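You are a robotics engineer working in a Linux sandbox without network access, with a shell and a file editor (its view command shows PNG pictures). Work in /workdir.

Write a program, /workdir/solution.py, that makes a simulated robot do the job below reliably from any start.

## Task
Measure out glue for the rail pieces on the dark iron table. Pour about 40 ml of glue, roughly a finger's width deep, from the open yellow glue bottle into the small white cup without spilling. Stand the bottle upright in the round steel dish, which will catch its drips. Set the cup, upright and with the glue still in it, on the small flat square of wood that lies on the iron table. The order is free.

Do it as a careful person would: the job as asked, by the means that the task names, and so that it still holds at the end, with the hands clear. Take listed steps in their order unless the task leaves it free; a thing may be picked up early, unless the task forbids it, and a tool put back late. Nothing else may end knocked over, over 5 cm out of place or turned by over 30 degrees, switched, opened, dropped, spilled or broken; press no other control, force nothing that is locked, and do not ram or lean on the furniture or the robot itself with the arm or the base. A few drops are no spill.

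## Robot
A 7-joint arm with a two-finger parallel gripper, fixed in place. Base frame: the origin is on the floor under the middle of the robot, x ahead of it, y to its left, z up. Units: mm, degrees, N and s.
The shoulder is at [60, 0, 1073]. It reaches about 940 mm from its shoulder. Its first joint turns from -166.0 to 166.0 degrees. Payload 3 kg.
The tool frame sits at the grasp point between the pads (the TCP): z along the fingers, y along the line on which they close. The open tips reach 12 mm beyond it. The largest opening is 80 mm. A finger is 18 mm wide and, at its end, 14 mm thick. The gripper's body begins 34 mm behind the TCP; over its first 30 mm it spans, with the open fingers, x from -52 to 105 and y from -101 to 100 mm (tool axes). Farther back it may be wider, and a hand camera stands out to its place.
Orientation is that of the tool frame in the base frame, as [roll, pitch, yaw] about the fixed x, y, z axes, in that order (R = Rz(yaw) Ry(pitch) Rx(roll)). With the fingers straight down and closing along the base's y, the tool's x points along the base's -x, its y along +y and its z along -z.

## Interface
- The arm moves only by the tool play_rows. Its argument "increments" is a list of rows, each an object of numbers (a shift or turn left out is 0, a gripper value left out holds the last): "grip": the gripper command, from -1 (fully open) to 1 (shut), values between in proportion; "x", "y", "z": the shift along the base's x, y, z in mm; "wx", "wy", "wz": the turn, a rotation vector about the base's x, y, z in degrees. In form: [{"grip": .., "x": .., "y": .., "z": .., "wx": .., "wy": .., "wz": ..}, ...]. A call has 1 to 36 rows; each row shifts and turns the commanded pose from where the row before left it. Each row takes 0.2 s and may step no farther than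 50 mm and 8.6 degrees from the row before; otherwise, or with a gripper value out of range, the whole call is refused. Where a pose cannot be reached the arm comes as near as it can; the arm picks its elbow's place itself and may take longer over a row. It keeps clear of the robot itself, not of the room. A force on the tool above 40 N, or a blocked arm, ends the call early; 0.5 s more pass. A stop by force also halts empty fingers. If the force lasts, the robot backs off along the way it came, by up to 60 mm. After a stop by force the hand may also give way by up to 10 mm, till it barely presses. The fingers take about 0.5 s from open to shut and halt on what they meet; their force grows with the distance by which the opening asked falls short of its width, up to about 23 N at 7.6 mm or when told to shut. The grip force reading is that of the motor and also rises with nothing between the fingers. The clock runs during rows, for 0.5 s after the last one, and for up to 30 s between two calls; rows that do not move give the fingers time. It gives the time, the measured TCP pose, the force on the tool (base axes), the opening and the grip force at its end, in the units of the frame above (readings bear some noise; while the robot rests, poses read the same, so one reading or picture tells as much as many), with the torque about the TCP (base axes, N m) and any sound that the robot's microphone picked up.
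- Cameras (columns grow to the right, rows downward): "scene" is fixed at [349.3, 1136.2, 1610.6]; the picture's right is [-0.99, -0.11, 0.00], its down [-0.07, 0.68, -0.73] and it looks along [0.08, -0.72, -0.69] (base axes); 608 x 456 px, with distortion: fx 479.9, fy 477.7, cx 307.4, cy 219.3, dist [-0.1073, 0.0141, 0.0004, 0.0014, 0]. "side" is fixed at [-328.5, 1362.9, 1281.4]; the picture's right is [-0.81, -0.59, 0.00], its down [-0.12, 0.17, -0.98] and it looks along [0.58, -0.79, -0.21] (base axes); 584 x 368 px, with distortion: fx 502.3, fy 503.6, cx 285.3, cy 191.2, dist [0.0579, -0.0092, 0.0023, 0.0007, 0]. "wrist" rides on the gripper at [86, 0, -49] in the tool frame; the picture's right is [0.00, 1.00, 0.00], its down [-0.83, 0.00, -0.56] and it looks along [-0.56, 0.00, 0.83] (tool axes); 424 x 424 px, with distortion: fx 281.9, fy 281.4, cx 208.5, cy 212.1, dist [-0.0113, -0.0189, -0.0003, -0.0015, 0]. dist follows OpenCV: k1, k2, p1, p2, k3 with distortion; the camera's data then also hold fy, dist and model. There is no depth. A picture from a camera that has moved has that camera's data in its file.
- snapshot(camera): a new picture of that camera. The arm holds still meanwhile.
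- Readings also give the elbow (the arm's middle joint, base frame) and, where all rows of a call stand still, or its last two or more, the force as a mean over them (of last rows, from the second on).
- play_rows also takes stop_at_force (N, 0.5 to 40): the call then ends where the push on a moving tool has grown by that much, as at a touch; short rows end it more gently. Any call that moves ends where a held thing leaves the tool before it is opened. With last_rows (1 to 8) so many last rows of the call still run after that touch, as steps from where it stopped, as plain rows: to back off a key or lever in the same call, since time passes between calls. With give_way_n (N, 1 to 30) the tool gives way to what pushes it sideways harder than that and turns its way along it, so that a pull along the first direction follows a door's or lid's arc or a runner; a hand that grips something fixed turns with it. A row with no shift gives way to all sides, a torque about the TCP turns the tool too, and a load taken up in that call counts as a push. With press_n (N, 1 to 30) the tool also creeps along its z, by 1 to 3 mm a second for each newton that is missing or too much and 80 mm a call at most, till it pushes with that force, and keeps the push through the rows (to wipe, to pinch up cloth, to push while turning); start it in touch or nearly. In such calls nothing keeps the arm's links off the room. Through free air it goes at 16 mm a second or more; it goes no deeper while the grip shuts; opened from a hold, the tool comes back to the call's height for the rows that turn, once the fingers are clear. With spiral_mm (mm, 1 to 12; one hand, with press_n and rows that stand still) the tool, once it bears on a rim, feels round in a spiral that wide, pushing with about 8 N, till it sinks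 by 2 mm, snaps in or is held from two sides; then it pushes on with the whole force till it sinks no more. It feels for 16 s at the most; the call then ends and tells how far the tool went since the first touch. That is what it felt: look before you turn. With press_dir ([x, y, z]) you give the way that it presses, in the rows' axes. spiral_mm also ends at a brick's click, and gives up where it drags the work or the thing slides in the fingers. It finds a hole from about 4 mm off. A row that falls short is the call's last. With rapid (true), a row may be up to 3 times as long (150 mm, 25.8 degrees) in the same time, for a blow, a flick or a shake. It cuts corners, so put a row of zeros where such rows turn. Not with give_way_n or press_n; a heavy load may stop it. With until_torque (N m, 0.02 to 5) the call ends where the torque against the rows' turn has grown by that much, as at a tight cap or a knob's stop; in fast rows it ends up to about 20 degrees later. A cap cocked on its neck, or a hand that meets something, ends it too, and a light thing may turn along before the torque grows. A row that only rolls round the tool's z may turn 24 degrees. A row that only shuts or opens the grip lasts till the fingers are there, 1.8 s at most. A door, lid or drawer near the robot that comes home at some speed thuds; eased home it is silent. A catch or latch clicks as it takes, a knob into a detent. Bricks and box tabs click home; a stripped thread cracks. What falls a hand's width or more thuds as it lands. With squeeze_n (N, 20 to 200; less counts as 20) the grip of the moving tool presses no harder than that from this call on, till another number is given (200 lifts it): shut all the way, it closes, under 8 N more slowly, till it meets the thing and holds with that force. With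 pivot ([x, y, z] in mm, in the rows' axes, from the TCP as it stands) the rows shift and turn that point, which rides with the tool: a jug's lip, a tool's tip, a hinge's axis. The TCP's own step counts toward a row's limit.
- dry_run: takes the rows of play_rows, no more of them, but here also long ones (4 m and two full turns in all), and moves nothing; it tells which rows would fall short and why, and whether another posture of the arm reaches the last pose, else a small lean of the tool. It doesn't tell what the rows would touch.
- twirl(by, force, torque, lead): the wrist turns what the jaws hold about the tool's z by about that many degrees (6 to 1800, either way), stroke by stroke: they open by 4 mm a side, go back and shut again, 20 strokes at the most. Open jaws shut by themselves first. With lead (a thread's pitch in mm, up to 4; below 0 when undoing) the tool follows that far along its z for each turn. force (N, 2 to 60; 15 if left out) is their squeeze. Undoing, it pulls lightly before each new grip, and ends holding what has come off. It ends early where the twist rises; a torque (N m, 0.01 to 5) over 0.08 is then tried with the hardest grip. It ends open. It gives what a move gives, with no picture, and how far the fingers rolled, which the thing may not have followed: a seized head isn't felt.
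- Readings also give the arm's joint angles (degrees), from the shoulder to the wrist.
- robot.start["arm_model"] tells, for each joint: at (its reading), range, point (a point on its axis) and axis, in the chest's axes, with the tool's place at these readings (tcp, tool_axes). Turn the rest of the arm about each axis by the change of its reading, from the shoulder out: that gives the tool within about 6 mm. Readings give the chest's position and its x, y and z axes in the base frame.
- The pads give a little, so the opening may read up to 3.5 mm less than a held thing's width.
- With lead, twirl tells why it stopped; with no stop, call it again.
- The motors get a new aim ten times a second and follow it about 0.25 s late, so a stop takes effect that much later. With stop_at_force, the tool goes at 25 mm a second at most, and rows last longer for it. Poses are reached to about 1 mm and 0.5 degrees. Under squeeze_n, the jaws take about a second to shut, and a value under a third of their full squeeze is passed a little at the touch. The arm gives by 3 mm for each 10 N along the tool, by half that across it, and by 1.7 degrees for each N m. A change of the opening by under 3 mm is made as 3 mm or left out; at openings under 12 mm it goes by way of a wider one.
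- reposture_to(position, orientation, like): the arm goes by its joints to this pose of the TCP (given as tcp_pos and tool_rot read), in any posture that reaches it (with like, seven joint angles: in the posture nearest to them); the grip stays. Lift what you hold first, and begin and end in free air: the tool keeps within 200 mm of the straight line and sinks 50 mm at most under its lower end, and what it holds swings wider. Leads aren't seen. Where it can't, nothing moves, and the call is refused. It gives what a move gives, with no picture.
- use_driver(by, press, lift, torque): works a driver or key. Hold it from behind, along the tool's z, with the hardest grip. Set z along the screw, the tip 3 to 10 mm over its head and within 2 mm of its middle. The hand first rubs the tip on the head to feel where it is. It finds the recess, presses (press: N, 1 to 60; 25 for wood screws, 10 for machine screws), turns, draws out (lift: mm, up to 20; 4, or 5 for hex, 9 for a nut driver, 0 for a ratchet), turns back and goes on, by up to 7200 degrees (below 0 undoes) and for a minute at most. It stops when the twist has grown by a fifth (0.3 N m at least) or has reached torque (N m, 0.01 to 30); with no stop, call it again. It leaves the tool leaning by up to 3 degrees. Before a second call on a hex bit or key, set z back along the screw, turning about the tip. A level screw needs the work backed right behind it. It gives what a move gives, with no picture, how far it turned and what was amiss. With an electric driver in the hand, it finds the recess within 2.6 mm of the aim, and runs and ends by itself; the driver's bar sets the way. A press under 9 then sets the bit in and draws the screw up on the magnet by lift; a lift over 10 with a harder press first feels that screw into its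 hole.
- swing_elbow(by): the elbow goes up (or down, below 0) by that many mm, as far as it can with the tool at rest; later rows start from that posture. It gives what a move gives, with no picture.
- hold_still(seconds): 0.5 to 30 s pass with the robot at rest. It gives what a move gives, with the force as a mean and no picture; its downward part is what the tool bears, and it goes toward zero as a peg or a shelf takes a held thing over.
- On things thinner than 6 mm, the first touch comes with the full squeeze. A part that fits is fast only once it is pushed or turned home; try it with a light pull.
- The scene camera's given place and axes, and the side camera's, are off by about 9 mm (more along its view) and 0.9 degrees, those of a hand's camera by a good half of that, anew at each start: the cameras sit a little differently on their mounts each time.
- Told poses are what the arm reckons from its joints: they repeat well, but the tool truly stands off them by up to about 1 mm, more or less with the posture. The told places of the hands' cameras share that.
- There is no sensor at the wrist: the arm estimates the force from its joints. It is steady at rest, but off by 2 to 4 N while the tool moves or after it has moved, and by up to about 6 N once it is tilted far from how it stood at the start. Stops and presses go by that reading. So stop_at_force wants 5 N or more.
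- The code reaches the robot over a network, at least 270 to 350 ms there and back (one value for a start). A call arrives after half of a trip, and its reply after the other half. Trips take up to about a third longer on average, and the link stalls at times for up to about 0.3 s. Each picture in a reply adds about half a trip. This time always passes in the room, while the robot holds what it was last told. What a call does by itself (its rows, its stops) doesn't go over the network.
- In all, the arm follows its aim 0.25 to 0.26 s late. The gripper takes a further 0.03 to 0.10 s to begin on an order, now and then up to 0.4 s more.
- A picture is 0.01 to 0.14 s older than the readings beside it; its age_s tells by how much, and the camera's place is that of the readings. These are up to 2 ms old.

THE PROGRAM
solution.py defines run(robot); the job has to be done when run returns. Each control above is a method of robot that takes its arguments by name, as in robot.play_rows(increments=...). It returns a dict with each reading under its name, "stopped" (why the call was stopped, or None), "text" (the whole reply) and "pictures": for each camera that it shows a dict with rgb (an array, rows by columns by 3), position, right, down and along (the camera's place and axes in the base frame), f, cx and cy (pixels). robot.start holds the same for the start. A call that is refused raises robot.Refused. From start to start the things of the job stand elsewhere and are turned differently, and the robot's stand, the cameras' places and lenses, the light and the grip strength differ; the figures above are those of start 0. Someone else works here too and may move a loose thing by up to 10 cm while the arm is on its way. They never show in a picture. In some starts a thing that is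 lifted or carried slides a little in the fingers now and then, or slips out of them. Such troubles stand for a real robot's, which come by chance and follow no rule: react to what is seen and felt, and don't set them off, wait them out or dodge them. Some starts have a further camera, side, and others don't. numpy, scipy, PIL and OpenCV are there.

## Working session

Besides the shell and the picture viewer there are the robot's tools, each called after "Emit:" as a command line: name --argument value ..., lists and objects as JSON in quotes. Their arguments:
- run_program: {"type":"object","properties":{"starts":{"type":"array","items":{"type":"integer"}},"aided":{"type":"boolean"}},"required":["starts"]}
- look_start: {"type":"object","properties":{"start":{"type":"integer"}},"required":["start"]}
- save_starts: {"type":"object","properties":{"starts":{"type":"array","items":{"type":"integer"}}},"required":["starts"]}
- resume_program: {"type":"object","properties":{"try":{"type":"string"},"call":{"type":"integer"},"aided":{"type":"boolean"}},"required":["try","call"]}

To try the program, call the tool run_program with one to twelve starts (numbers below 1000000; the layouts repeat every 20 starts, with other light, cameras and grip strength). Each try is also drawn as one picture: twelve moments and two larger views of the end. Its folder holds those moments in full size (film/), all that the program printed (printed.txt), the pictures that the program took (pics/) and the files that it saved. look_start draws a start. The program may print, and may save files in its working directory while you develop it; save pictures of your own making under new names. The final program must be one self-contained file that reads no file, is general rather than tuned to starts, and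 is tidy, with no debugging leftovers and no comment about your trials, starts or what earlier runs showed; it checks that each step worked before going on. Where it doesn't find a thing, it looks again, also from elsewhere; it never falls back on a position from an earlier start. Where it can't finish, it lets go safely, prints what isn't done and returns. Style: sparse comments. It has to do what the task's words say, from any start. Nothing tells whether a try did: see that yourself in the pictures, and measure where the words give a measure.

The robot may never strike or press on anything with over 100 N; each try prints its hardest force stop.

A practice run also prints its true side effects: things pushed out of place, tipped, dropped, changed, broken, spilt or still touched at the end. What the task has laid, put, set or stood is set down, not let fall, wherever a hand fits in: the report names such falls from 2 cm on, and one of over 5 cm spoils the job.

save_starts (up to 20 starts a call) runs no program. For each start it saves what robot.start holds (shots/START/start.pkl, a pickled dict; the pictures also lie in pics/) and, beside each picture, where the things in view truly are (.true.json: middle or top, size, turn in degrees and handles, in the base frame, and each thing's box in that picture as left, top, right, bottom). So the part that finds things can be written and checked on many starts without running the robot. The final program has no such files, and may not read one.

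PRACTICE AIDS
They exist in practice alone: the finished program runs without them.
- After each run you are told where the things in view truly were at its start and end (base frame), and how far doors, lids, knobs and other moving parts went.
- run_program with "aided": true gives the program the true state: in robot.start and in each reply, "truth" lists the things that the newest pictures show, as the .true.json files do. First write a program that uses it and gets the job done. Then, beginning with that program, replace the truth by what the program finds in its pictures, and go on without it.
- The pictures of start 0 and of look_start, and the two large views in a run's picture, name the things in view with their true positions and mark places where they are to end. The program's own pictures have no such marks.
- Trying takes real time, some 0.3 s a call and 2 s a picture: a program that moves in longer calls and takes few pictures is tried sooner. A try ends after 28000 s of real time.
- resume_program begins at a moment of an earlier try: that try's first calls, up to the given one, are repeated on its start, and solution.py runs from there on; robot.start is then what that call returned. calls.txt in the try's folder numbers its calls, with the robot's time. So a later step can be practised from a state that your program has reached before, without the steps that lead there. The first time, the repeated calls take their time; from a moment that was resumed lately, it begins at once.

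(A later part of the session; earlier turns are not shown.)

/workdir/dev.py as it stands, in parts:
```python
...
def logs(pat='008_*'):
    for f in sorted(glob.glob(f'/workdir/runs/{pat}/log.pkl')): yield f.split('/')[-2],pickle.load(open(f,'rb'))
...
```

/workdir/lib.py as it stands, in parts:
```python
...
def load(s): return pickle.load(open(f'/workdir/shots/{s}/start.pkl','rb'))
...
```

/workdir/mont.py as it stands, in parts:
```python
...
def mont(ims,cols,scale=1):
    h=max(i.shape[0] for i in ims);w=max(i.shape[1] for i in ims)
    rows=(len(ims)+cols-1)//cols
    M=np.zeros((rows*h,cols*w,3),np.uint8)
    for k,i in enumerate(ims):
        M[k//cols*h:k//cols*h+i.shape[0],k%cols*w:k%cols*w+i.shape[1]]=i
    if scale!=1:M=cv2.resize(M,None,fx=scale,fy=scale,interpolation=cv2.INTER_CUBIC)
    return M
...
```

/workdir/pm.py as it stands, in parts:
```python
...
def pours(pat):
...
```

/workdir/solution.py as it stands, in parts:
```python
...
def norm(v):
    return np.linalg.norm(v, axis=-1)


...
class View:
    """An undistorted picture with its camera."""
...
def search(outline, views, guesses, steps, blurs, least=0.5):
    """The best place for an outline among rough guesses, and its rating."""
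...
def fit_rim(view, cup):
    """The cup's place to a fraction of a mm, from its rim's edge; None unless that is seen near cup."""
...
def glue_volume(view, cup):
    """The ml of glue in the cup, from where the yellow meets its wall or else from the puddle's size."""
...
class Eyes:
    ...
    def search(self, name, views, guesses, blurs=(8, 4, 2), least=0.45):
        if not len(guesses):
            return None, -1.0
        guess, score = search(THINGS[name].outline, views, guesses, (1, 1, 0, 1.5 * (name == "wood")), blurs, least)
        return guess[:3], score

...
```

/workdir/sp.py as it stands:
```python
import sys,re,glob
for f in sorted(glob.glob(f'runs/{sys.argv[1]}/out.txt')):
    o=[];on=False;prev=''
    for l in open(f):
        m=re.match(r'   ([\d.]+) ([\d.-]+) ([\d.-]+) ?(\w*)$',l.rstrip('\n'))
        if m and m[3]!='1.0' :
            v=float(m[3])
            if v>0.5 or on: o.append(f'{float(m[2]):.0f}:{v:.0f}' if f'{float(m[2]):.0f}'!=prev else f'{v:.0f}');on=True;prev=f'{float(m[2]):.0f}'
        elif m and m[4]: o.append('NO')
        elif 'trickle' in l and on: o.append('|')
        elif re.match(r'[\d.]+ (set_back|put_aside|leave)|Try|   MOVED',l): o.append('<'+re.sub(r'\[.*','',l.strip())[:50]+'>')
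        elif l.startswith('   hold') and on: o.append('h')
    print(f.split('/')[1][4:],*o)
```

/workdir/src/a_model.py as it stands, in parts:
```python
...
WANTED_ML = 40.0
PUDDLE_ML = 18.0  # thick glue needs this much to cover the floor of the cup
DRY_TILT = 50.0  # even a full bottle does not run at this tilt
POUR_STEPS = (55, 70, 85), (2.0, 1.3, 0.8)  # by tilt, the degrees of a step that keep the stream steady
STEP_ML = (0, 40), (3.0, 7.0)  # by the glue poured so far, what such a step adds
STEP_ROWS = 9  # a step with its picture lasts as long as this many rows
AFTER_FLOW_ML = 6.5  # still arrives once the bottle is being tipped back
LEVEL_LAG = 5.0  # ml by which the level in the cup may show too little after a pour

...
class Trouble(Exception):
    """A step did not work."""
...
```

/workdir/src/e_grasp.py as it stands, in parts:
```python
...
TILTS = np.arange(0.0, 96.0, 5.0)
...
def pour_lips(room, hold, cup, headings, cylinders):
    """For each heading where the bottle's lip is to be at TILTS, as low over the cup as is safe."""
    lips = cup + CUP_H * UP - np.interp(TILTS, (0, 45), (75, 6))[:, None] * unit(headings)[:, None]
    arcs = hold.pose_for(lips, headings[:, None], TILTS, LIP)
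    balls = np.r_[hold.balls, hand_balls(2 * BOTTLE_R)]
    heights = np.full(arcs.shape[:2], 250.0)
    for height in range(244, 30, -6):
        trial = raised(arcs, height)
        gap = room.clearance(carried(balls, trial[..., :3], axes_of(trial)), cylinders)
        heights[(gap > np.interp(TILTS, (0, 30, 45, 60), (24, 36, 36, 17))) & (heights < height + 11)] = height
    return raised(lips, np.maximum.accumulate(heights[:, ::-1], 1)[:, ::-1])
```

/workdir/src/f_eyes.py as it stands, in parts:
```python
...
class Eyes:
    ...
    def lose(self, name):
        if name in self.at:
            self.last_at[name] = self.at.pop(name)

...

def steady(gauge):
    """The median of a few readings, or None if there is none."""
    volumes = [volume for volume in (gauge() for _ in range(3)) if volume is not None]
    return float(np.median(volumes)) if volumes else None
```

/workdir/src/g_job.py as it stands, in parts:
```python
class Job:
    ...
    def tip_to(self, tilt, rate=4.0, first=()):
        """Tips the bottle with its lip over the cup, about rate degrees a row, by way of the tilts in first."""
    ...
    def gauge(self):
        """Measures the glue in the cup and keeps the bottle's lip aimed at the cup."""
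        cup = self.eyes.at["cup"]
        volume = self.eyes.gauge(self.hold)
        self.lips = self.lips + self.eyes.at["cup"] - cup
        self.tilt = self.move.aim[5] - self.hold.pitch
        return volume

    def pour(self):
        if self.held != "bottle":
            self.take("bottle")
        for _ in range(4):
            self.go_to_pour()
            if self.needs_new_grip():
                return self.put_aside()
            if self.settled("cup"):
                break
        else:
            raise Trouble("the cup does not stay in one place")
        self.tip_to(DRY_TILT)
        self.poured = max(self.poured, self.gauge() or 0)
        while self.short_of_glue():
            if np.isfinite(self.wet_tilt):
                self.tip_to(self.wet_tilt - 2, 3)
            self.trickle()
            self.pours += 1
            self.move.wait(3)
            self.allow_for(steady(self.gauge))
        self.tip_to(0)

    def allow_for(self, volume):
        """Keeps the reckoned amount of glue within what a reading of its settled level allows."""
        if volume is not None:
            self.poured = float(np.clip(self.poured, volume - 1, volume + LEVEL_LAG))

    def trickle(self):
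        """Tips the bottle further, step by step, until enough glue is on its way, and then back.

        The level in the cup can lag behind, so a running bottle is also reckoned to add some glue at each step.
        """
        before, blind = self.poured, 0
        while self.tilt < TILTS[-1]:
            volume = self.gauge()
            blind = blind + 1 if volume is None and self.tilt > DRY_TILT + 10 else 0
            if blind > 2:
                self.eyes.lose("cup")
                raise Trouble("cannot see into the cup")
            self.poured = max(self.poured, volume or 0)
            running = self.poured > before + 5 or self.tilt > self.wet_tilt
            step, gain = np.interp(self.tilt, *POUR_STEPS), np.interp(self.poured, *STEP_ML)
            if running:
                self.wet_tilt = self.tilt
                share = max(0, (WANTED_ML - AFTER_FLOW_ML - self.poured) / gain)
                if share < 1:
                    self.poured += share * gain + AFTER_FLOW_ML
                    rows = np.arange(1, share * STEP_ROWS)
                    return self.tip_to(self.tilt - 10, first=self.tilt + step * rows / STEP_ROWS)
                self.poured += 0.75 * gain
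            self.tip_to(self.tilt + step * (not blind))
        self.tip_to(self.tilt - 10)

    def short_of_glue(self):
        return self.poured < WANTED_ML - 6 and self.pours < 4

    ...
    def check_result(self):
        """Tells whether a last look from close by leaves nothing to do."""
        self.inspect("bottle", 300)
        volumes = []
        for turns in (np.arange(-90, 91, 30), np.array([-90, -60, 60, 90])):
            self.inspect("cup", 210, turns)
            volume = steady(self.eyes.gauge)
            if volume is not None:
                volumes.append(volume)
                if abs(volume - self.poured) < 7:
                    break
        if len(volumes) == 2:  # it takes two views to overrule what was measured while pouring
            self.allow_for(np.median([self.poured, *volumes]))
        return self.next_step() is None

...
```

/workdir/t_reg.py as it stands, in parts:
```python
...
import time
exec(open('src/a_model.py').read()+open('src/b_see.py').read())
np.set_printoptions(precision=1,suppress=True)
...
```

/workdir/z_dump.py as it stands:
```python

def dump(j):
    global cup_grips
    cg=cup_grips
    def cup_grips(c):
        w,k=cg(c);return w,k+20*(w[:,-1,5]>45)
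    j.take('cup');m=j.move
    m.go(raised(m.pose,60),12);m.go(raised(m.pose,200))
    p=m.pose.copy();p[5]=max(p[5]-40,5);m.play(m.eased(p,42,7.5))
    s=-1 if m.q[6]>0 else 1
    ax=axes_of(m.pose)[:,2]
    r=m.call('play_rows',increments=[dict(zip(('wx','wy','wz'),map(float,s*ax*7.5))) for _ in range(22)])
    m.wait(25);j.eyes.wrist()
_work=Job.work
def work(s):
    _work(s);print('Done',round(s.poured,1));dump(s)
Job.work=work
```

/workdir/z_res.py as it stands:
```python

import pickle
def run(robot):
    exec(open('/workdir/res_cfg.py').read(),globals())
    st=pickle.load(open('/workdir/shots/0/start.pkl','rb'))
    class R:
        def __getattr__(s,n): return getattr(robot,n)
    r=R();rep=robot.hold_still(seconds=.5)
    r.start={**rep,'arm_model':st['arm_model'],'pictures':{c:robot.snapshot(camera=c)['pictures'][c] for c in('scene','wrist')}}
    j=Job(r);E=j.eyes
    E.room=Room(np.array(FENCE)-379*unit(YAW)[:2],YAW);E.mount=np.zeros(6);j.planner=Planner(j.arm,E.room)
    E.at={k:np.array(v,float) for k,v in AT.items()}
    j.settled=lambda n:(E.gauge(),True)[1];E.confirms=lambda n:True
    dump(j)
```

View /workdir/v/a.png

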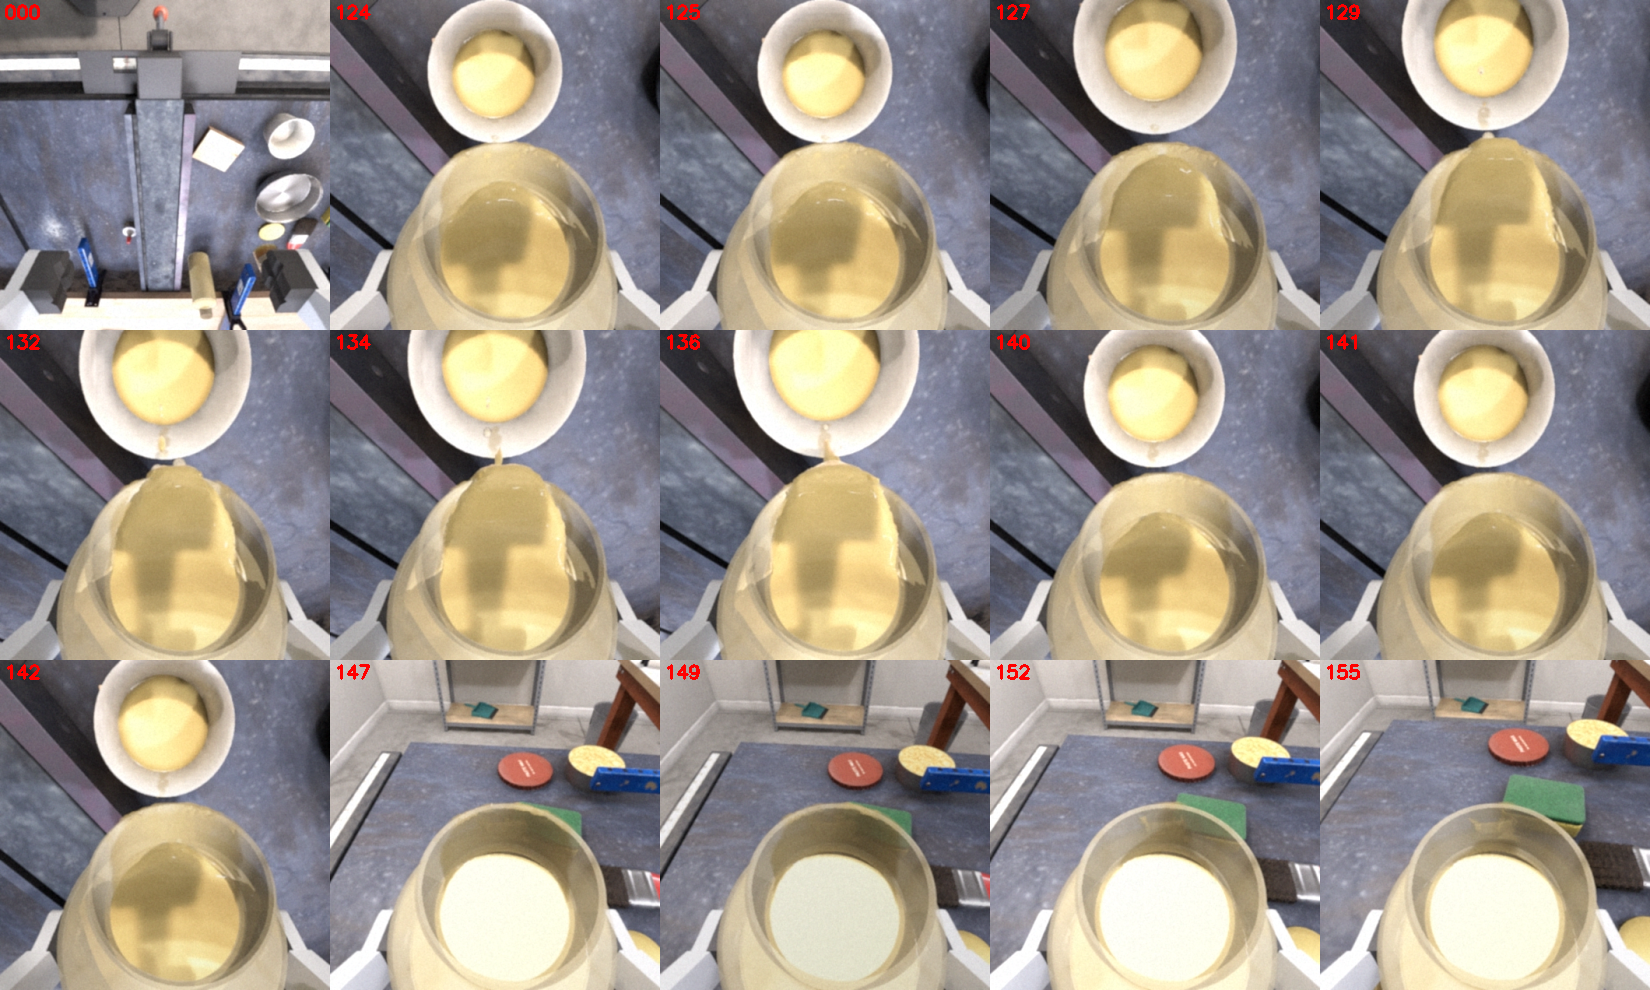

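```bash
cd /workdir; cat > t_pics.py <<'E'
from dev import *
def pic(f):
    p=json.load(open(f[:-3]+'json'));p['rgb']=cv2.imread(f)[:,:,::-1].copy();return p
d=sys.argv[1];cup=np.array(eval(sys.argv[2]),float)
o=[]
for f in sorted(glob.glob(f'runs/{d}/pics/*_wrist.png')):
    v=View(pic(f))
    if norm(v.position-cup)>330: continue
    g=search(cup_outline,[v],np.r_[cup,0][None],(1,1,0,0),(8,4,2),.3)[0][:3];c=fit_rim(v,g)
    if c is not None:
        r=glue_volume(v,c);o.append(f"{f.split('/')[-1][:3]}/{np.degrees(np.arccos(v.axes[2,1]*-1)):.0f}:{-1 if r is None else r:.0f}")
print(*o)
E
python t_pics.py 024_start506 472,376,879.5
cat > res_cfg.py <<'E'
FENCE=(749,256);YAW=0;AT=dict(cup=(472,376,879.5),wood=(472,375,860),dish=(588,550,860),bottle=(589,551,874))
E
cat src/*.py z_dump.py z_res.py > solution.py
```

```text
048/119:0 074/47:11 079/97:2 080/97:2 083/99:1 085/101:0 087/103:0 090/105:0 092/107:0 094/109:0 096/111:0 099/112:0 101/114:0 103/115:0 106/117:3 108/118:7 110/120:11 112/121:20 115/122:17 117/124:20 119/125:25 123/115:25 124/115:28 125/115:28 127/123:28 129/124:28 132/125:30 134/126:33 136/128:37 140/118:39 141/118:39 142/118:39 165/68:39 167/68:39 168/68:40 169/68:41
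```

Emit:
resume_program --try "024_start506" --call 148

```text
start 506: the program ran to its end; ended at 270 s after 18 calls; force stops 0; side effects: glue cup tipped; spilled 44 ml or g; glue cup is still touched; something was spilt; picture: runs/025_start506/film.png
truly, at the start (base frame, mm): glue bottle middle [867.0, 372.0, 944.0], turned 154.0 degrees; glue cup middle [427.0, 498.0, 886.0], turned 74.0 degrees; steel parts dish middle [588.0, 550.0, 881.0], turned 90.0 degrees; rail offcut middle [472.0, 375.0, 870.0], turned 63.0 degrees
truly, at the end (base frame, mm): glue bottle middle [589.0, 551.0, 958.0], turned -173.0 degrees; glue cup middle [506.0, 445.0, 1195.0], turned -137.0 degrees; steel parts dish middle [588.0, 550.0, 881.0], turned 90.0 degrees; rail offcut middle [472.0, 375.0, 870.0], turned 63.0 degrees; fence middle [749.0, 256.0, 891.0], slid to 0.0 (shut -920.0, open 570.0); red nozzle cover middle [720.0, 173.0, 907.0], turned 90.0 degrees; oil jar lid middle [735.0, 565.0, 865.0], turned 90.0 degrees
truly, parts that move: upper right bar clamp tail stop slides from -337 (shut) to 180 (open) mm: 0 at the start, 0 to 0 on the way, 0 at the end; fence slides from -920 (shut) to 570 (open) mm: 0 at the start, 0 to 0 on the way, 0 at the end; upper right bar clamp pull pin slides from 0 (shut) to 7 (open) mm: -0 at the start, -0 to -0 on the way, -0 at the end; middle bar clamp pull pin slides from 0 (shut) to 7 (open) mm: -0 at the start, -0 to -0 on the way, -0 at the end; middle bar clamp tail stop slides from -337 (shut) to 180 (open) mm: 0 at the start, 0 to 0 on the way, 0 at the end; fence lock lever turns from 0 (shut) to 75 (open) degrees: -0 at the start, -0 to -0 on the way, -0 at the end; right bar clamp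 tail stop slides from -337 (shut) to 180 (open) mm: 0 at the start, 0 to 0 on the way, 0 at the end
```

```bash
cd /workdir; cp keep_024.py solution.py
```

```text
(no output)
```

```bash
cd /workdir; sed -i 's/np.interp(TILTS, (0, 45), (75, 6))/np.interp(TILTS, (0, 45, 75), (75, 6, -6))/' src/e_grasp.py; grep -n '(75, 6, -6)' src/e_grasp.py | awk '{print length}'; cat src/*.py z_dump.py z_log.py > solution.py; rm -rf runs/*/pics
```

```text
110
```

Emit:
run_program --starts '[506,507,515,519,516,602]' --aided true

```text
start 506: the program ran to its end; ended at 245 s after 154 calls; force stops 0; side effects: glue cup tipped; spilled 33 ml or g; glue cup is still touched; something was spilt; picture: runs/026_start506/film.png
truly, at the start (base frame, mm): glue bottle middle [867.0, 372.0, 944.0], turned 154.0 degrees; glue cup middle [427.0, 498.0, 886.0], turned 74.0 degrees; steel parts dish middle [588.0, 550.0, 881.0], turned 90.0 degrees; rail offcut middle [472.0, 375.0, 870.0], turned 63.0 degrees
truly, at the end (base frame, mm): glue bottle middle [590.0, 550.0, 958.0], turned -173.0 degrees; glue cup middle [501.0, 448.0, 1200.0], turned -132.0 degrees; steel parts dish middle [588.0, 550.0, 881.0], turned 90.0 degrees; rail offcut middle [472.0, 375.0, 870.0], turned 63.0 degrees; fence middle [749.0, 256.0, 891.0], slid to 0.0 (shut -920.0, open 570.0); red nozzle cover middle [720.0, 173.0, 907.0], turned 90.0 degrees; oil jar lid middle [735.0, 565.0, 865.0], turned 90.0 degrees
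truly, parts that move: upper right bar clamp tail stop slides from -337 (shut) to 180 (open) mm: 0 at the start, 0 to 0 on the way, 0 at the end; fence slides from -920 (shut) to 570 (open) mm: 0 at the start, 0 to 0 on the way, 0 at the end; upper right bar clamp pull pin slides from 0 (shut) to 7 (open) mm: -0 at the start, -0 to -0 on the way, -0 at the end; middle bar clamp pull pin slides from 0 (shut) to 7 (open) mm: -0 at the start, -0 to -0 on the way, -0 at the end; fence lock lever turns from 0 (shut) to 75 (open) degrees: -0 at the start, -0 to -0 on the way, -0 at the end; middle bar clamp tail stop slides from -337 (shut) to 180 (open) mm: 0 at the start, 0 to 0 on the way, 0 at the end
Done 34.2
Not done: the cup is not on the wood.

start 507: the program ran to its end; ended at 241 s after 161 calls; force stops 0; side effects: glue cup tipped; spilled 39 ml or g; glue cup is still touched; something was spilt; picture: runs/026_start507/film.png
truly, at the start (base frame, mm): glue bottle middle [811.0, 163.0, 944.0], turned 122.0 degrees; glue cup middle [717.0, 370.0, 886.0], turned 94.0 degrees; steel parts dish middle [551.0, 468.0, 881.0], turned -97.0 degrees; rail offcut middle [406.0, 570.0, 870.0], turned -9.0 degrees; fence lock lever middle [247.0, 256.0, 777.0], turned to -0.0 degrees (shut 0.0, open 75.0)
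truly, at the end (base frame, mm): glue bottle middle [553.0, 470.0, 958.0], turned -137.0 degrees; glue cup middle [335.0, 568.0, 1212.0], turned 119.0 degrees; steel parts dish middle [551.0, 468.0, 881.0], turned -97.0 degrees; rail offcut middle [406.0, 570.0, 870.0], turned -9.0 degrees
truly, parts that move: fence lock lever turns from 0 (shut) to 75 (open) degrees: -0 at the start, -0 to -0 on the way, -0 at the end; upper right bar clamp tail stop slides from -337 (shut) to 180 (open) mm: 0 at the start, 0 to 0 on the way, 0 at the end; upper right bar clamp pull pin slides from 0 (shut) to 7 (open) mm: -0 at the start, -0 to -0 on the way, -0 at the end; fence slides from -920 (shut) to 570 (open) mm: 0 at the start, 0 to 0 on the way, 0 at the end; middle bar clamp pull pin slides from 0 (shut) to 7 (open) mm: -0 at the start, -0 to -0 on the way, -0 at the end; middle bar clamp tail stop slides from -337 (shut) to 180 (open) mm: 0 at the start, 0 to 0 on the way, 0 at the end
Done 40.0
Not done: the cup is not on the wood.

start 515: the program ran to its end; ended at 222 s after 154 calls; force stops 0; side effects: glue cup tipped; spilled 40 ml or g; glue cup is still touched; something was spilt; picture: runs/026_start515/film.png
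truly, at the start (base frame, mm): glue bottle middle [706.0, -255.0, 944.0], turned -151.0 degrees; glue cup middle [642.0, -124.0, 886.0], turned 144.0 degrees; steel parts dish middle [695.0, 120.0, 881.0], turned 37.0 degrees; rail offcut middle [485.0, -16.0, 870.0], turned -36.0 degrees; fence lock lever middle [285.0, 6.0, 777.0], turned to -0.0 degrees (shut 0.0, open 75.0)
truly, at the end (base frame, mm): glue bottle middle [695.0, 119.0, 958.0], turned 164.0 degrees; glue cup middle [560.0, 4.0, 1196.0], turned 60.0 degrees; steel parts dish middle [695.0, 120.0, 881.0], turned 37.0 degrees; rail offcut middle [485.0, -16.0, 870.0], turned -37.0 degrees
truly, parts that move: fence lock lever turns from 0 (shut) to 75 (open) degrees: -0 at the start, -0 to -0 on the way, -0 at the end; upper right bar clamp tail stop slides from -337 (shut) to 180 (open) mm: 0 at the start, 0 to 0 on the way, 0 at the end; fence slides from -920 (shut) to 570 (open) mm: 0 at the start, 0 to 0 on the way, 0 at the end; upper right bar clamp pull pin slides from 0 (shut) to 7 (open) mm: -0 at the start, -0 to -0 on the way, -0 at the end; middle bar clamp tail stop slides from -337 (shut) to 180 (open) mm: 0 at the start, 0 to 0 on the way, 0 at the end
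Done 40.0
Not done: the cup is not on the wood.

start 519: the program ran to its end; ended at 255 s after 164 calls; force stops 0; side effects: glue cup tipped; spilled 45 ml or g; glue cup is still touched; something was spilt; picture: runs/026_start519/film.png
truly, at the start (base frame, mm): glue bottle middle [799.0, -356.0, 944.0], turned -39.0 degrees; glue cup middle [685.0, -200.0, 886.0], turned 73.0 degrees; steel parts dish middle [696.0, 68.0, 881.0], turned -149.0 degrees; rail offcut middle [489.0, -30.0, 870.0], turned -60.0 degrees; fence lock lever middle [285.0, 6.0, 777.0], turned to -0.0 degrees (shut 0.0, open 75.0)
truly, at the end (base frame, mm): glue bottle middle [696.0, 71.0, 958.0], turned 57.0 degrees; glue cup middle [563.0, -2.0, 1197.0], turned -2.0 degrees; steel parts dish middle [696.0, 68.0, 881.0], turned -149.0 degrees; rail offcut middle [489.0, -30.0, 870.0], turned -60.0 degrees
truly, parts that move: fence lock lever turns from 0 (shut) to 75 (open) degrees: -0 at the start, -0 to -0 on the way, -0 at the end; upper right bar clamp tail stop slides from -337 (shut) to 180 (open) mm: 0 at the start, 0 to 0 on the way, 0 at the end; fence slides from -920 (shut) to 570 (open) mm: 0 at the start, 0 to 0 on the way, 0 at the end; upper right bar clamp pull pin slides from 0 (shut) to 7 (open) mm: -0 at the start, -0 to -0 on the way, -0 at the end; middle bar clamp pull pin slides from 0 (shut) to 7 (open) mm: -0 at the start, -0 to -0 on the way, -0 at the end; middle bar clamp tail stop slides from -337 (shut) to 180 (open) mm: 0 at the start, 0 to 0 on the way, 0 at the end
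Done 42.5
Not done: the cup is not on the wood.

start 516: the program ran to its end; ended at 238 s after 165 calls; force stops 0; side effects: glue cup tipped; spilled 40 ml or g; glue cup is still touched; something was spilt; picture: runs/026_start516/film.png
truly, at the start (base frame, mm): glue bottle middle [322.0, 783.0, 944.0], turned -111.0 degrees; glue cup middle [212.0, 651.0, 886.0], turned -83.0 degrees; steel parts dish middle [-11.0, 697.0, 881.0], turned 131.0 degrees; rail offcut middle [89.0, 540.0, 870.0], turned 37.0 degrees; fence lock lever middle [-6.0, 285.0, 777.0], turned to -0.0 degrees (shut 0.0, open 75.0)
truly, at the end (base frame, mm): glue bottle middle [-11.0, 697.0, 958.0], turned -30.0 degrees; glue cup middle [61.0, 613.0, 1196.0], turned 101.0 degrees; steel parts dish middle [-11.0, 696.0, 881.0], turned 131.0 degrees; rail offcut middle [89.0, 540.0, 870.0], turned 38.0 degrees; fence middle [348.0, 640.0, 891.0], slid to 0.0 (shut -920.0, open 570.0); red nozzle cover middle [387.0, 561.0, 907.0], turned 135.0 degrees; oil jar lid middle [120.0, 849.0, 865.0], turned 135.0 degrees
truly, parts that move: fence lock lever turns from 0 (shut) to 75 (open) degrees: -0 at the start, -0 to -0 on the way, -0 at the end; upper right bar clamp tail stop slides from -337 (shut) to 180 (open) mm: 0 at the start, 0 to 0 on the way, 0 at the end; fence slides from -920 (shut) to 570 (open) mm: 0 at the start, 0 to 0 on the way, 0 at the end; upper right bar clamp pull pin slides from 0 (shut) to 7 (open) mm: -0 at the start, -0 to -0 on the way, -0 at the end; middle bar clamp pull pin slides from 0 (shut) to 7 (open) mm: -0 at the start, -0 to -0 on the way, -0 at the end; middle bar clamp tail stop slides from -337 (shut) to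 180 (open) mm: 0 at the start, 0 to 0 on the way, 0 at the end
Done 40.0
Not done: the cup is not on the wood.

start 602: the program ran to its end; ended at 244 s after 174 calls; force stops 0; side effects: glue cup tipped; spilled 41 ml or g; glue cup is still touched; something was spilt; picture: runs/026_start602/film.png
truly, at the start (base frame, mm): glue bottle middle [848.0, 370.0, 944.0], turned -179.0 degrees; glue cup middle [635.0, 406.0, 886.0], turned -64.0 degrees; steel parts dish middle [542.0, 595.0, 881.0], turned 87.0 degrees; rail offcut middle [443.0, 421.0, 870.0], turned -101.0 degrees; red nozzle cover middle [670.0, 173.0, 907.0], turned 90.0 degrees; nozzle cap middle [670.0, 173.0, 886.0], turned 90.0 degrees; fence middle [699.0, 256.0, 891.0], slid to 0.0 (shut -920.0, open 570.0); fence lock lever middle [197.0, 256.0, 777.0], turned to -0.0 degrees (shut 0.0, open 75.0)
truly, at the end (base frame, mm): glue bottle middle [539.0, 605.0, 958.0], turned -131.0 degrees; glue cup middle [513.0, 454.0, 1193.0], turned -70.0 degrees; steel parts dish middle [542.0, 595.0, 881.0], turned 87.0 degrees; rail offcut middle [443.0, 421.0, 870.0], turned -101.0 degrees; oil jar lid middle [685.0, 565.0, 865.0], turned 90.0 degrees; fence middle [699.0, 256.0, 891.0], slid to 0.0 (shut -920.0, open 570.0); red nozzle cover middle [670.0, 173.0, 907.0], turned 90.0 degrees; jar of finishing oil middle [780.0, 575.0, 903.0], turned 90.0 degrees
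truly, parts that move: fence slides from -920 (shut) to 570 (open) mm: 0 at the start, 0 to 0 on the way, 0 at the end; fence lock lever turns from 0 (shut) to 75 (open) degrees: -0 at the start, -0 to -0 on the way, -0 at the end; upper right bar clamp tail stop slides from -337 (shut) to 180 (open) mm: 0 at the start, 0 to 0 on the way, 0 at the end; upper right bar clamp pull pin slides from 0 (shut) to 7 (open) mm: -0 at the start, -0 to -0 on the way, -0 at the end; middle bar clamp pull pin slides from 0 (shut) to 7 (open) mm: -0 at the start, -0 to -0 on the way, -0 at the end; middle bar clamp tail stop slides from -337 (shut) to 180 (open) mm: 0 at the start, 0 to 0 on the way, 0 at the end; right bar clamp tail stop slides from -337 (shut) to 180 (open) mm: 0 at the start, 0 to 0 on the way, 0 at the end
Done 40.0
Not done: the cup is not on the wood.
```

```bash
cd /workdir; cp keep_024.py solution.py; python sp.py '026_*'; python - <<'E'
from dev import *
a=[];b=[]
for n,L in logs('026_*'):
    G=[e for e in L if e[0].endswith('gauge')]
    top=[e for e in G if not e[5]['held']];pv=[e for e in G if e[5]['held']]
    for o,e in ((a,pv[-4]),(b,top[-1])):
        im=cv2.resize(e[2]['rgb'][:,:,::-1],(280,280),interpolation=cv2.INTER_AREA);cv2.putText(im,n[-3:],(4,18),0,.6,(0,0,255),2);o.append(im)
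cv2.imwrite('v/a.png',mont(a+b,6,1))
E
```

```text
start506 68:3 69:8 71:8 72:17 73:18 74:18 76:21 h 66:29 62:30 29 0:32 31 30
start507 73:2 74:9 76:14 77:17 78:22 79:23 80:33 70:40 38 38 0:37 37 36
start515 69:1 71:6 72:12 73:18 74:18 76:23 77:26 67:36 36 37 0:41 40 41
start516 73:2 74:6 76:11 77:18 78:18 79:19 80:29 70:37 38 38 0:39 38 38
start519 <MOVED glue cup > <MOVED glue cup > 71:3 72:4 73:10 74:10 76:18 77:19 78:28 79:36 69:38 39 39 0:44 44 44
start602 77:6 78:12 79:-1 18 80:21 81:28 82:33 72:38 38 38 0:40 39 39
```

View /workdir/v/a.png

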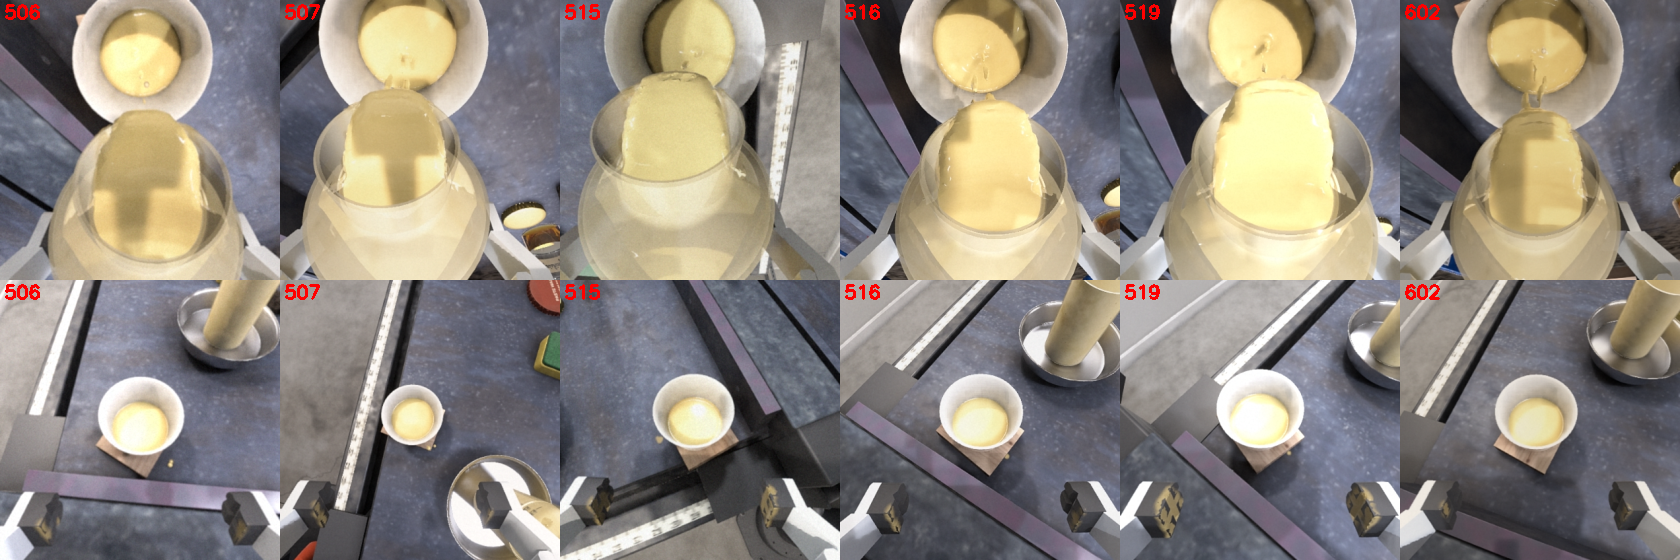

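```bash
cd /workdir; cat > t_est.py <<'E'
from pm import *
TRUE={'021_start300':42,'021_start302':41,'021_start303':41,'021_start304':43,'021_start315':40,'021_start316':46,'026_start506':33,'026_start507':39,'026_start515':40,'026_start516':40,'026_start519':45,'026_start602':41}
D=[]
def gain(e): return np.interp(e,(0,40),(3,7))
def replay(seq,after):
    e=0
    for i,r in enumerate(seq):
        e=max(e,r)
        if e>5:
            sh=max(0,(40-after-e)/gain(e))
            if sh<1: return i,(max(0,np.ceil(sh*9)-1))/9
            e+=.75*gain(e)
for n,o in pours('02[16]_*'):
    k=np.argmax(np.diff(o[:,1])<-3);seq=o[:k+1,2];i,sh=replay(seq,5.5 if n<'022' else 6.5)
    assert i==len(seq)-1,(n,i,seq)
    D.append((n,seq,sh,TRUE[n],np.median(o[k+1:k+4,2])))
D.append(('020',np.array([0,1,4,11,16,19,19,27,34.]),0,39,36))
D.append(('506a',np.array([0,3,7,11,20,17,20,25.]),.1,31.5,28))
def est(seq,al,be,up,dn):
    e=0
    for r in seq:
        if e>4: e+=be*gain(e)
        if r<0: continue
        if r<20.5: r*=al
        e+=(r-e)*(up if r>e else dn) if e>4 else max(0,r-e)
    return e
res=[]
for p in itertools.product((1,.9,.8,.7),(.6,.75,.9,1.05),(1,.8,.6),(0,.2,.4,.7)):
    err=np.array([t-est(s,*p)-sh*6.3 for n,s,sh,t,_ in D]);res.append((err.std(),err.mean(),p,err-err.mean()))
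for r in [x for x in res if x[2] in((1,.75,1,0),(.8,.75,1,0),(1,.75,1,.4))]+sorted(res,key=lambda r:r[0])[:6]: print(round(r[0],2),round(r[1],1),r[2],r[3].round())
print('post',np.array([t-p for n,s,sh,t,p in D]).round())
E
python t_est.py
```

```text
3.32 6.1 (1, 0.75, 1, 0) [ 1.  0.  1.  2. -0.  6. -7. -0.  1.  1.  3.  2. -1. -7.]
2.18 7.3 (1, 0.75, 1, 0.4) [ 2. -1. -1.  2. -2.  5. -3. -2.  2.  0.  2.  0. -2. -3.]
2.34 7.1 (0.8, 0.75, 1, 0) [ 2. -1. -1.  1. -1.  5. -4. -1.  3.  0.  2.  0. -2. -3.]
1.85 7.9 (0.7, 1.05, 0.8, 0.4) [ 2. -1. -1.  1. -1.  4. -2. -2.  2.  1.  2. -0. -2. -2.]
1.85 7.4 (0.7, 1.05, 1, 0.4) [ 2. -1. -1.  0. -2.  5. -1. -2.  2. -0.  2.  0. -2. -2.]
1.87 7.0 (0.7, 1.05, 1, 0.2) [ 1. -1. -0.  0. -1.  4. -3. -1.  2.  0.  2.  0. -2. -2.]
1.87 8.2 (0.7, 1.05, 0.8, 0.7) [ 2. -1. -1.  1. -1.  4. -1. -2.  2.  1.  2. -1. -3. -1.]
1.88 9.5 (0.7, 0.9, 0.6, 0.7) [ 1. -1. -1.  1. -1.  4. -2. -2.  1.  2.  2. -1. -2. -1.]
1.88 9.0 (0.7, 1.05, 0.6, 0.7) [ 1. -1. -1.  1. -1.  4. -2. -2.  1.  2.  2. -1. -2. -1.]
post [ 4. -0.  2.  3.  3.  6.  4.  0.  4.  2.  6.  3.  3.  4.]
```

```bash
cd /workdir; cat >> t_est.py <<'E'
for p in ((.83,1,1,.4),(1,1,1,.4),(.83,.9,1,.4)):
    err=np.array([t-est(s,*p)-sh*6.3 for n,s,sh,t,_ in D]);print(p,err.std().round(2),err.mean().round(1))
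E
python t_est.py | tail -3
python - <<'E'
def sub(p,a,b):
    s=open(p).read();assert s.count(a)==1,(p,a,s.count(a));open(p,'w').write(s.replace(a,b))
p='src/g_job.py'
s=open(p).read();a=s.index('    def allow_for');b=s.index('    def short_of_glue')
s=s[:a]+'''    def trickle(self):
        """Tips the bottle further, step by step, until enough glue is on its way, and then back.

        The level in the cup can lag behind, so a running bottle is also reckoned to add some glue at each step.
        """
        before, blind = self.poured, 0
        while self.tilt < TILTS[-1]:
            volume = self.gauge()
            blind = blind + 1 if volume is None and self.tilt > DRY_TILT + 10 else 0
            if blind > 2:
                self.eyes.lose("cup")
                raise Trouble("cannot see into the cup")
            if volume is not None:
                self.poured = max(before, volume, 0.6 * self.poured + 0.4 * volume)
            step, gain = np.interp(self.tilt, *POUR_STEPS), np.interp(self.poured, *STEP_ML)
            if self.poured > before + 4 or self.tilt > self.wet_tilt:
                self.wet_tilt = self.tilt
                share = max(0, (WANTED_ML - AFTER_FLOW_ML - self.poured) / gain)
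                if share < 1:
                    self.poured += share * gain + AFTER_FLOW_ML
                    rows = np.arange(1, share * STEP_ROWS)
                    return self.tip_to(self.tilt - 10, first=self.tilt + step * rows / STEP_ROWS)
                self.poured += gain
            self.tip_to(self.tilt + step * (not blind))
        self.tip_to(self.tilt - 10)

'''+s[b:]
open(p,'w').write(s)
sub(p,'self.allow_for(steady(self.gauge))','self.poured = resting_volume(self.gauge) or self.poured')
sub(p,'volume = steady(self.eyes.gauge)','volume = resting_volume(self.eyes.gauge)')
sub(p,'self.allow_for(np.median([self.poured, *volumes]))','self.poured = float(np.median([self.poured, *volumes]))')
sub('src/f_eyes.py','''def steady(gauge):
    """The median of a few readings, or None if there is none."""''','''def resting_volume(gauge):
    """The ml of glue in the cup after a pour, from a few readings; None if there is none."""''')
sub('src/f_eyes.py','return float(np.median(volumes)) if volumes else None','return float(np.median(volumes)) + LEVEL_LAG if volumes else None')
sub('src/a_model.py','LEVEL_LAG = 5.0  # ml by which the level in the cup may show too little after a pour','LEVEL_LAG = 2.5  # ml by which the level in the cup shows too little after a pour')
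sub('src/a_model.py','PUDDLE_ML = 18.0','PUDDLE_ML = 15.0')
E
```

```text
(0.83, 1, 1, 0.4) 1.98 7.3
(1, 1, 1, 0.4) 2.3 6.7
(0.83, 0.9, 1, 0.4) 1.97 7.4
```

```bash
cd /workdir; cat src/*.py z_dump.py z_log.py > solution.py; python -c "import solution"; rm -rf runs/*/pics
```

```text
(no output)
```

Emit:
run_program --starts '[506,605,608,611,614,617]' --aided true

```text
start 506: the program ran to its end; ended at 446 s after 267 calls; force stops 0; side effects: none; picture: runs/027_start506/film.png
truly, at the start (base frame, mm): glue bottle middle [867.0, 372.0, 944.0], turned 154.0 degrees; glue cup middle [427.0, 498.0, 886.0], turned 74.0 degrees; steel parts dish middle [588.0, 550.0, 881.0], turned 90.0 degrees; rail offcut middle [472.0, 375.0, 870.0], turned 63.0 degrees
truly, at the end (base frame, mm): glue bottle middle [872.0, 383.0, 944.0], turned 156.0 degrees; glue cup middle [473.0, 378.0, 906.0], turned 74.0 degrees; steel parts dish middle [588.0, 550.0, 881.0], turned 90.0 degrees; rail offcut middle [472.0, 375.0, 870.0], turned 63.0 degrees; upper right bar clamp tail stop middle [932.0, 464.0, 986.0], slid to 0.0 (shut -337.0, open 180.0); fence middle [749.0, 256.0, 891.0], slid to -0.0 (shut -920.0, open 570.0); upper right bar clamp pull pin middle [923.0, 464.0, 934.0], slid to -0.0 (shut 0.0, open 7.0); red nozzle cover middle [720.0, 173.0, 907.0], turned 90.0 degrees; middle bar clamp pull pin middle [923.0, 52.0, 964.0], slid to -0.0 (shut 0.0, open 7.0); upper right bar clamp middle [1083.0, 464.0, 990.0], turned -90.0 degrees; middle bar clamp tail stop middle [932.0, 52.0, 912.0], slid to 0.0 (shut -337.0, open 180.0); jar of finishing oil middle [830.0, 575.0, 903.0], turned 90.0 degrees
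truly, parts that move: upper right bar clamp tail stop slides from -337 (shut) to 180 (open) mm: 0 at the start, 0 to 0 on the way, 0 at the end; fence slides from -920 (shut) to 570 (open) mm: 0 at the start, 0 to 0 on the way, -0 at the end; upper right bar clamp pull pin slides from 0 (shut) to 7 (open) mm: -0 at the start, -0 to -0 on the way, -0 at the end; middle bar clamp pull pin slides from 0 (shut) to 7 (open) mm: -0 at the start, -0 to -0 on the way, -0 at the end; fence lock lever turns from 0 (shut) to 75 (open) degrees: -0 at the start, -0 to -0 on the way, -0 at the end; middle bar clamp tail stop slides from -337 (shut) to 180 (open) mm: 0 at the start, 0 to 0 on the way, 0 at the end
Trying again: the bottle did not come to stand where it should.
Trying again: the bottle did not come to stand where it should.
Giving up: too many things went wrong.
Not done: the bottle is not in the dish.

start 605: the program ran to its end; ended at 240 s after 161 calls; force stops 0; side effects: glue cup tipped; spilled 45 ml or g; glue cup is still touched; something was spilt; picture: runs/027_start605/film.png
truly, at the start (base frame, mm): glue bottle middle [709.0, 465.0, 944.0], turned -18.0 degrees; glue cup middle [572.0, 446.0, 886.0], turned 121.0 degrees; steel parts dish middle [231.0, 383.0, 881.0], turned -15.0 degrees; rail offcut middle [453.0, 231.0, 870.0], turned 95.0 degrees; fence middle [702.0, 286.0, 891.0], slid to 0.0 (shut -920.0, open 570.0)
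truly, at the end (base frame, mm): glue bottle middle [229.0, 383.0, 958.0], turned 171.0 degrees; glue cup middle [384.0, 233.0, 1212.0], turned 81.0 degrees; steel parts dish middle [231.0, 383.0, 881.0], turned -15.0 degrees; rail offcut middle [453.0, 231.0, 870.0], turned 95.0 degrees; oil jar lid middle [474.0, 495.0, 865.0], turned 135.0 degrees; fence middle [702.0, 286.0, 891.0], slid to 0.0 (shut -920.0, open 570.0)
truly, parts that move: fence slides from -920 (shut) to 570 (open) mm: 0 at the start, 0 to 0 on the way, 0 at the end; upper right bar clamp tail stop slides from -337 (shut) to 180 (open) mm: 0 at the start, 0 to 0 on the way, 0 at the end; upper right bar clamp pull pin slides from 0 (shut) to 7 (open) mm: -0 at the start, -0 to -0 on the way, -0 at the end; middle bar clamp pull pin slides from 0 (shut) to 7 (open) mm: -0 at the start, -0 to -0 on the way, -0 at the end; right bar clamp pull pin slides from 0 (shut) to 7 (open) mm: -0 at the start, -0 to -0 on the way, -0 at the end; right bar clamp tail stop slides from -337 (shut) to 180 (open) mm: 0 at the start, 0 to 0 on the way, 0 at the end; middle bar clamp tail stop slides from -337 (shut) to 180 (open) mm: 0 at the start, 0 to 0 on the way, 0 at the end; fence lock lever turns from 0 (shut) to 75 (open) degrees: -0 at the start, -0 to -0 on the way, -0 at the end
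Done 44.5
Not done: the cup is not on the wood.

start 608: the program ran to its end; ended at 252 s after 178 calls; force stops 0; side effects: glue cup tipped; spilled 33 ml or g; glue cup is still touched; something was spilt; picture: runs/027_start608/film.png
truly, at the start (base frame, mm): glue bottle middle [714.0, 372.0, 944.0], turned 69.0 degrees; glue cup middle [581.0, 356.0, 886.0], turned 105.0 degrees; steel parts dish middle [397.0, 571.0, 881.0], turned 51.0 degrees; rail offcut middle [429.0, 385.0, 870.0], turned -86.0 degrees
truly, at the end (base frame, mm): glue bottle middle [396.0, 571.0, 958.0], turned 44.0 degrees; glue cup middle [474.0, 340.0, 1172.0], turned -22.0 degrees; steel parts dish middle [397.0, 571.0, 881.0], turned 51.0 degrees; rail offcut middle [429.0, 385.0, 870.0], turned -86.0 degrees; fence middle [699.0, 256.0, 891.0], slid to -0.0 (shut -920.0, open 570.0); red nozzle cover middle [670.0, 173.0, 907.0], turned 90.0 degrees; oil jar lid middle [685.0, 565.0, 865.0], turned 90.0 degrees
truly, parts that move: upper right bar clamp tail stop slides from -337 (shut) to 180 (open) mm: 0 at the start, 0 to 0 on the way, 0 at the end; fence slides from -920 (shut) to 570 (open) mm: -0 at the start, -0 to -0 on the way, -0 at the end; upper right bar clamp pull pin slides from 0 (shut) to 7 (open) mm: -0 at the start, -0 to -0 on the way, -0 at the end; middle bar clamp pull pin slides from 0 (shut) to 7 (open) mm: -0 at the start, -0 to -0 on the way, -0 at the end; fence lock lever turns from 0 (shut) to 75 (open) degrees: -0 at the start, -0 to -0 on the way, -0 at the end; middle bar clamp tail stop slides from -337 (shut) to 180 (open) mm: 0 at the start, 0 to 0 on the way, 0 at the end
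Done 35.1
Not done: the cup is not on the wood.

start 611: the program ran to its end; ended at 243 s after 172 calls; force stops 0; side effects: glue cup tipped; spilled 41 ml or g; glue cup is still touched; something was spilt; picture: runs/027_start611/film.png
truly, at the start (base frame, mm): glue bottle middle [757.0, -337.0, 944.0], turned -145.0 degrees; glue cup middle [710.0, -231.0, 886.0], turned 72.0 degrees; steel parts dish middle [686.0, 45.0, 881.0], turned 126.0 degrees; rail offcut middle [513.0, -77.0, 870.0], turned -38.0 degrees; red nozzle cover middle [561.0, -387.0, 907.0], turned 45.0 degrees; nozzle cap middle [561.0, -387.0, 886.0], turned 45.0 degrees; fence middle [640.0, -348.0, 891.0], slid to 0.0 (shut -920.0, open 570.0)
truly, at the end (base frame, mm): glue bottle middle [686.0, 45.0, 958.0], turned -164.0 degrees; glue cup middle [446.0, -57.0, 1214.0], turned 53.0 degrees; steel parts dish middle [686.0, 45.0, 881.0], turned 126.0 degrees; rail offcut middle [513.0, -77.0, 870.0], turned -38.0 degrees
truly, parts that move: fence slides from -920 (shut) to 570 (open) mm: 0 at the start, 0 to 0 on the way, 0 at the end; upper right bar clamp tail stop slides from -337 (shut) to 180 (open) mm: 0 at the start, 0 to 0 on the way, 0 at the end; upper right bar clamp pull pin slides from 0 (shut) to 7 (open) mm: -0 at the start, -0 to -0 on the way, -0 at the end; middle bar clamp pull pin slides from 0 (shut) to 7 (open) mm: -0 at the start, -0 to -0 on the way, -0 at the end; middle bar clamp tail stop slides from -337 (shut) to 180 (open) mm: 0 at the start, 0 to 0 on the way, 0 at the end; fence lock lever turns from 0 (shut) to 75 (open) degrees: -0 at the start, -0 to -0 on the way, -0 at the end
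Done 39.3
Not done: the cup is not on the wood.

start 614: the program ran to its end; ended at 245 s after 164 calls; force stops 0; side effects: glue cup tipped; spilled 47 ml or g; glue cup is still touched; something was spilt; picture: runs/027_start614/film.png
truly, at the start (base frame, mm): glue bottle middle [764.0, 154.0, 944.0], turned 124.0 degrees; glue cup middle [677.0, 434.0, 886.0], turned 21.0 degrees; steel parts dish middle [500.0, 570.0, 881.0], turned 90.0 degrees; rail offcut middle [501.0, 369.0, 870.0], turned 15.0 degrees
truly, at the end (base frame, mm): glue bottle middle [502.0, 569.0, 958.0], turned -149.0 degrees; glue cup middle [544.0, 435.0, 1193.0], turned -110.0 degrees; steel parts dish middle [500.0, 570.0, 881.0], turned 90.0 degrees; rail offcut middle [501.0, 369.0, 870.0], turned 15.0 degrees; fence middle [699.0, 256.0, 891.0], slid to 0.0 (shut -920.0, open 570.0); red nozzle cover middle [670.0, 173.0, 907.0], turned 90.0 degrees; oil jar lid middle [685.0, 565.0, 865.0], turned 90.0 degrees; nozzle cap middle [670.0, 173.0, 886.0], turned 90.0 degrees; upper right bar clamp tail stop middle [882.0, 464.0, 986.0], slid to 0.0 (shut -337.0, open 180.0); jar of finishing oil middle [780.0, 575.0, 903.0], turned 90.0 degrees; upper right bar clamp pull pin middle [873.0, 464.0, 934.0], slid to -0.0 (shut 0.0, open 7.0)
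truly, parts that move: upper right bar clamp tail stop slides from -337 (shut) to 180 (open) mm: 0 at the start, 0 to 0 on the way, 0 at the end; fence slides from -920 (shut) to 570 (open) mm: 0 at the start, 0 to 0 on the way, 0 at the end; upper right bar clamp pull pin slides from 0 (shut) to 7 (open) mm: -0 at the start, -0 to -0 on the way, -0 at the end; middle bar clamp pull pin slides from 0 (shut) to 7 (open) mm: -0 at the start, -0 to -0 on the way, -0 at the end; fence lock lever turns from 0 (shut) to 75 (open) degrees: -0 at the start, -0 to -0 on the way, -0 at the end; middle bar clamp tail stop slides from -337 (shut) to 180 (open) mm: 0 at the start, 0 to 0 on the way, 0 at the end
Done 44.5
Not done: the cup is not on the wood.

start 617: the program ran to its end; ended at 246 s after 166 calls; force stops 0; side effects: glue cup tipped; spilled 44 ml or g; glue cup is still touched; something was spilt; picture: runs/027_start617/film.png
truly, at the start (base frame, mm): glue bottle middle [748.0, -303.0, 944.0], turned 73.0 degrees; glue cup middle [709.0, -145.0, 886.0], turned 0.0 degrees; steel parts dish middle [685.0, 119.0, 881.0], turned 100.0 degrees; rail offcut middle [564.0, -71.0, 870.0], turned 59.0 degrees; fence lock lever middle [285.0, 6.0, 777.0], turned to -0.0 degrees (shut 0.0, open 75.0)
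truly, at the end (base frame, mm): glue bottle middle [685.0, 118.0, 958.0], turned 146.0 degrees; glue cup middle [639.0, -59.0, 1192.0], turned -177.0 degrees; steel parts dish middle [685.0, 119.0, 881.0], turned 100.0 degrees; rail offcut middle [564.0, -71.0, 870.0], turned 59.0 degrees; oil jar lid middle [849.0, -120.0, 865.0], turned 45.0 degrees; fence middle [640.0, -348.0, 891.0], slid to 0.0 (shut -920.0, open 570.0); jar of finishing oil middle [923.0, -181.0, 903.0], turned 45.0 degrees
truly, parts that move: fence lock lever turns from 0 (shut) to 75 (open) degrees: -0 at the start, -0 to -0 on the way, -0 at the end; upper right bar clamp tail stop slides from -337 (shut) to 180 (open) mm: 0 at the start, 0 to 0 on the way, 0 at the end; fence slides from -920 (shut) to 570 (open) mm: 0 at the start, 0 to 0 on the way, 0 at the end; upper right bar clamp pull pin slides from 0 (shut) to 7 (open) mm: -0 at the start, -0 to -0 on the way, -0 at the end; middle bar clamp pull pin slides from 0 (shut) to 7 (open) mm: -0 at the start, -0 to -0 on the way, -0 at the end; middle bar clamp tail stop slides from -337 (shut) to 180 (open) mm: 0 at the start, 0 to 0 on the way, 0 at the end
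Done 42.8
Not done: the cup is not on the wood.
```

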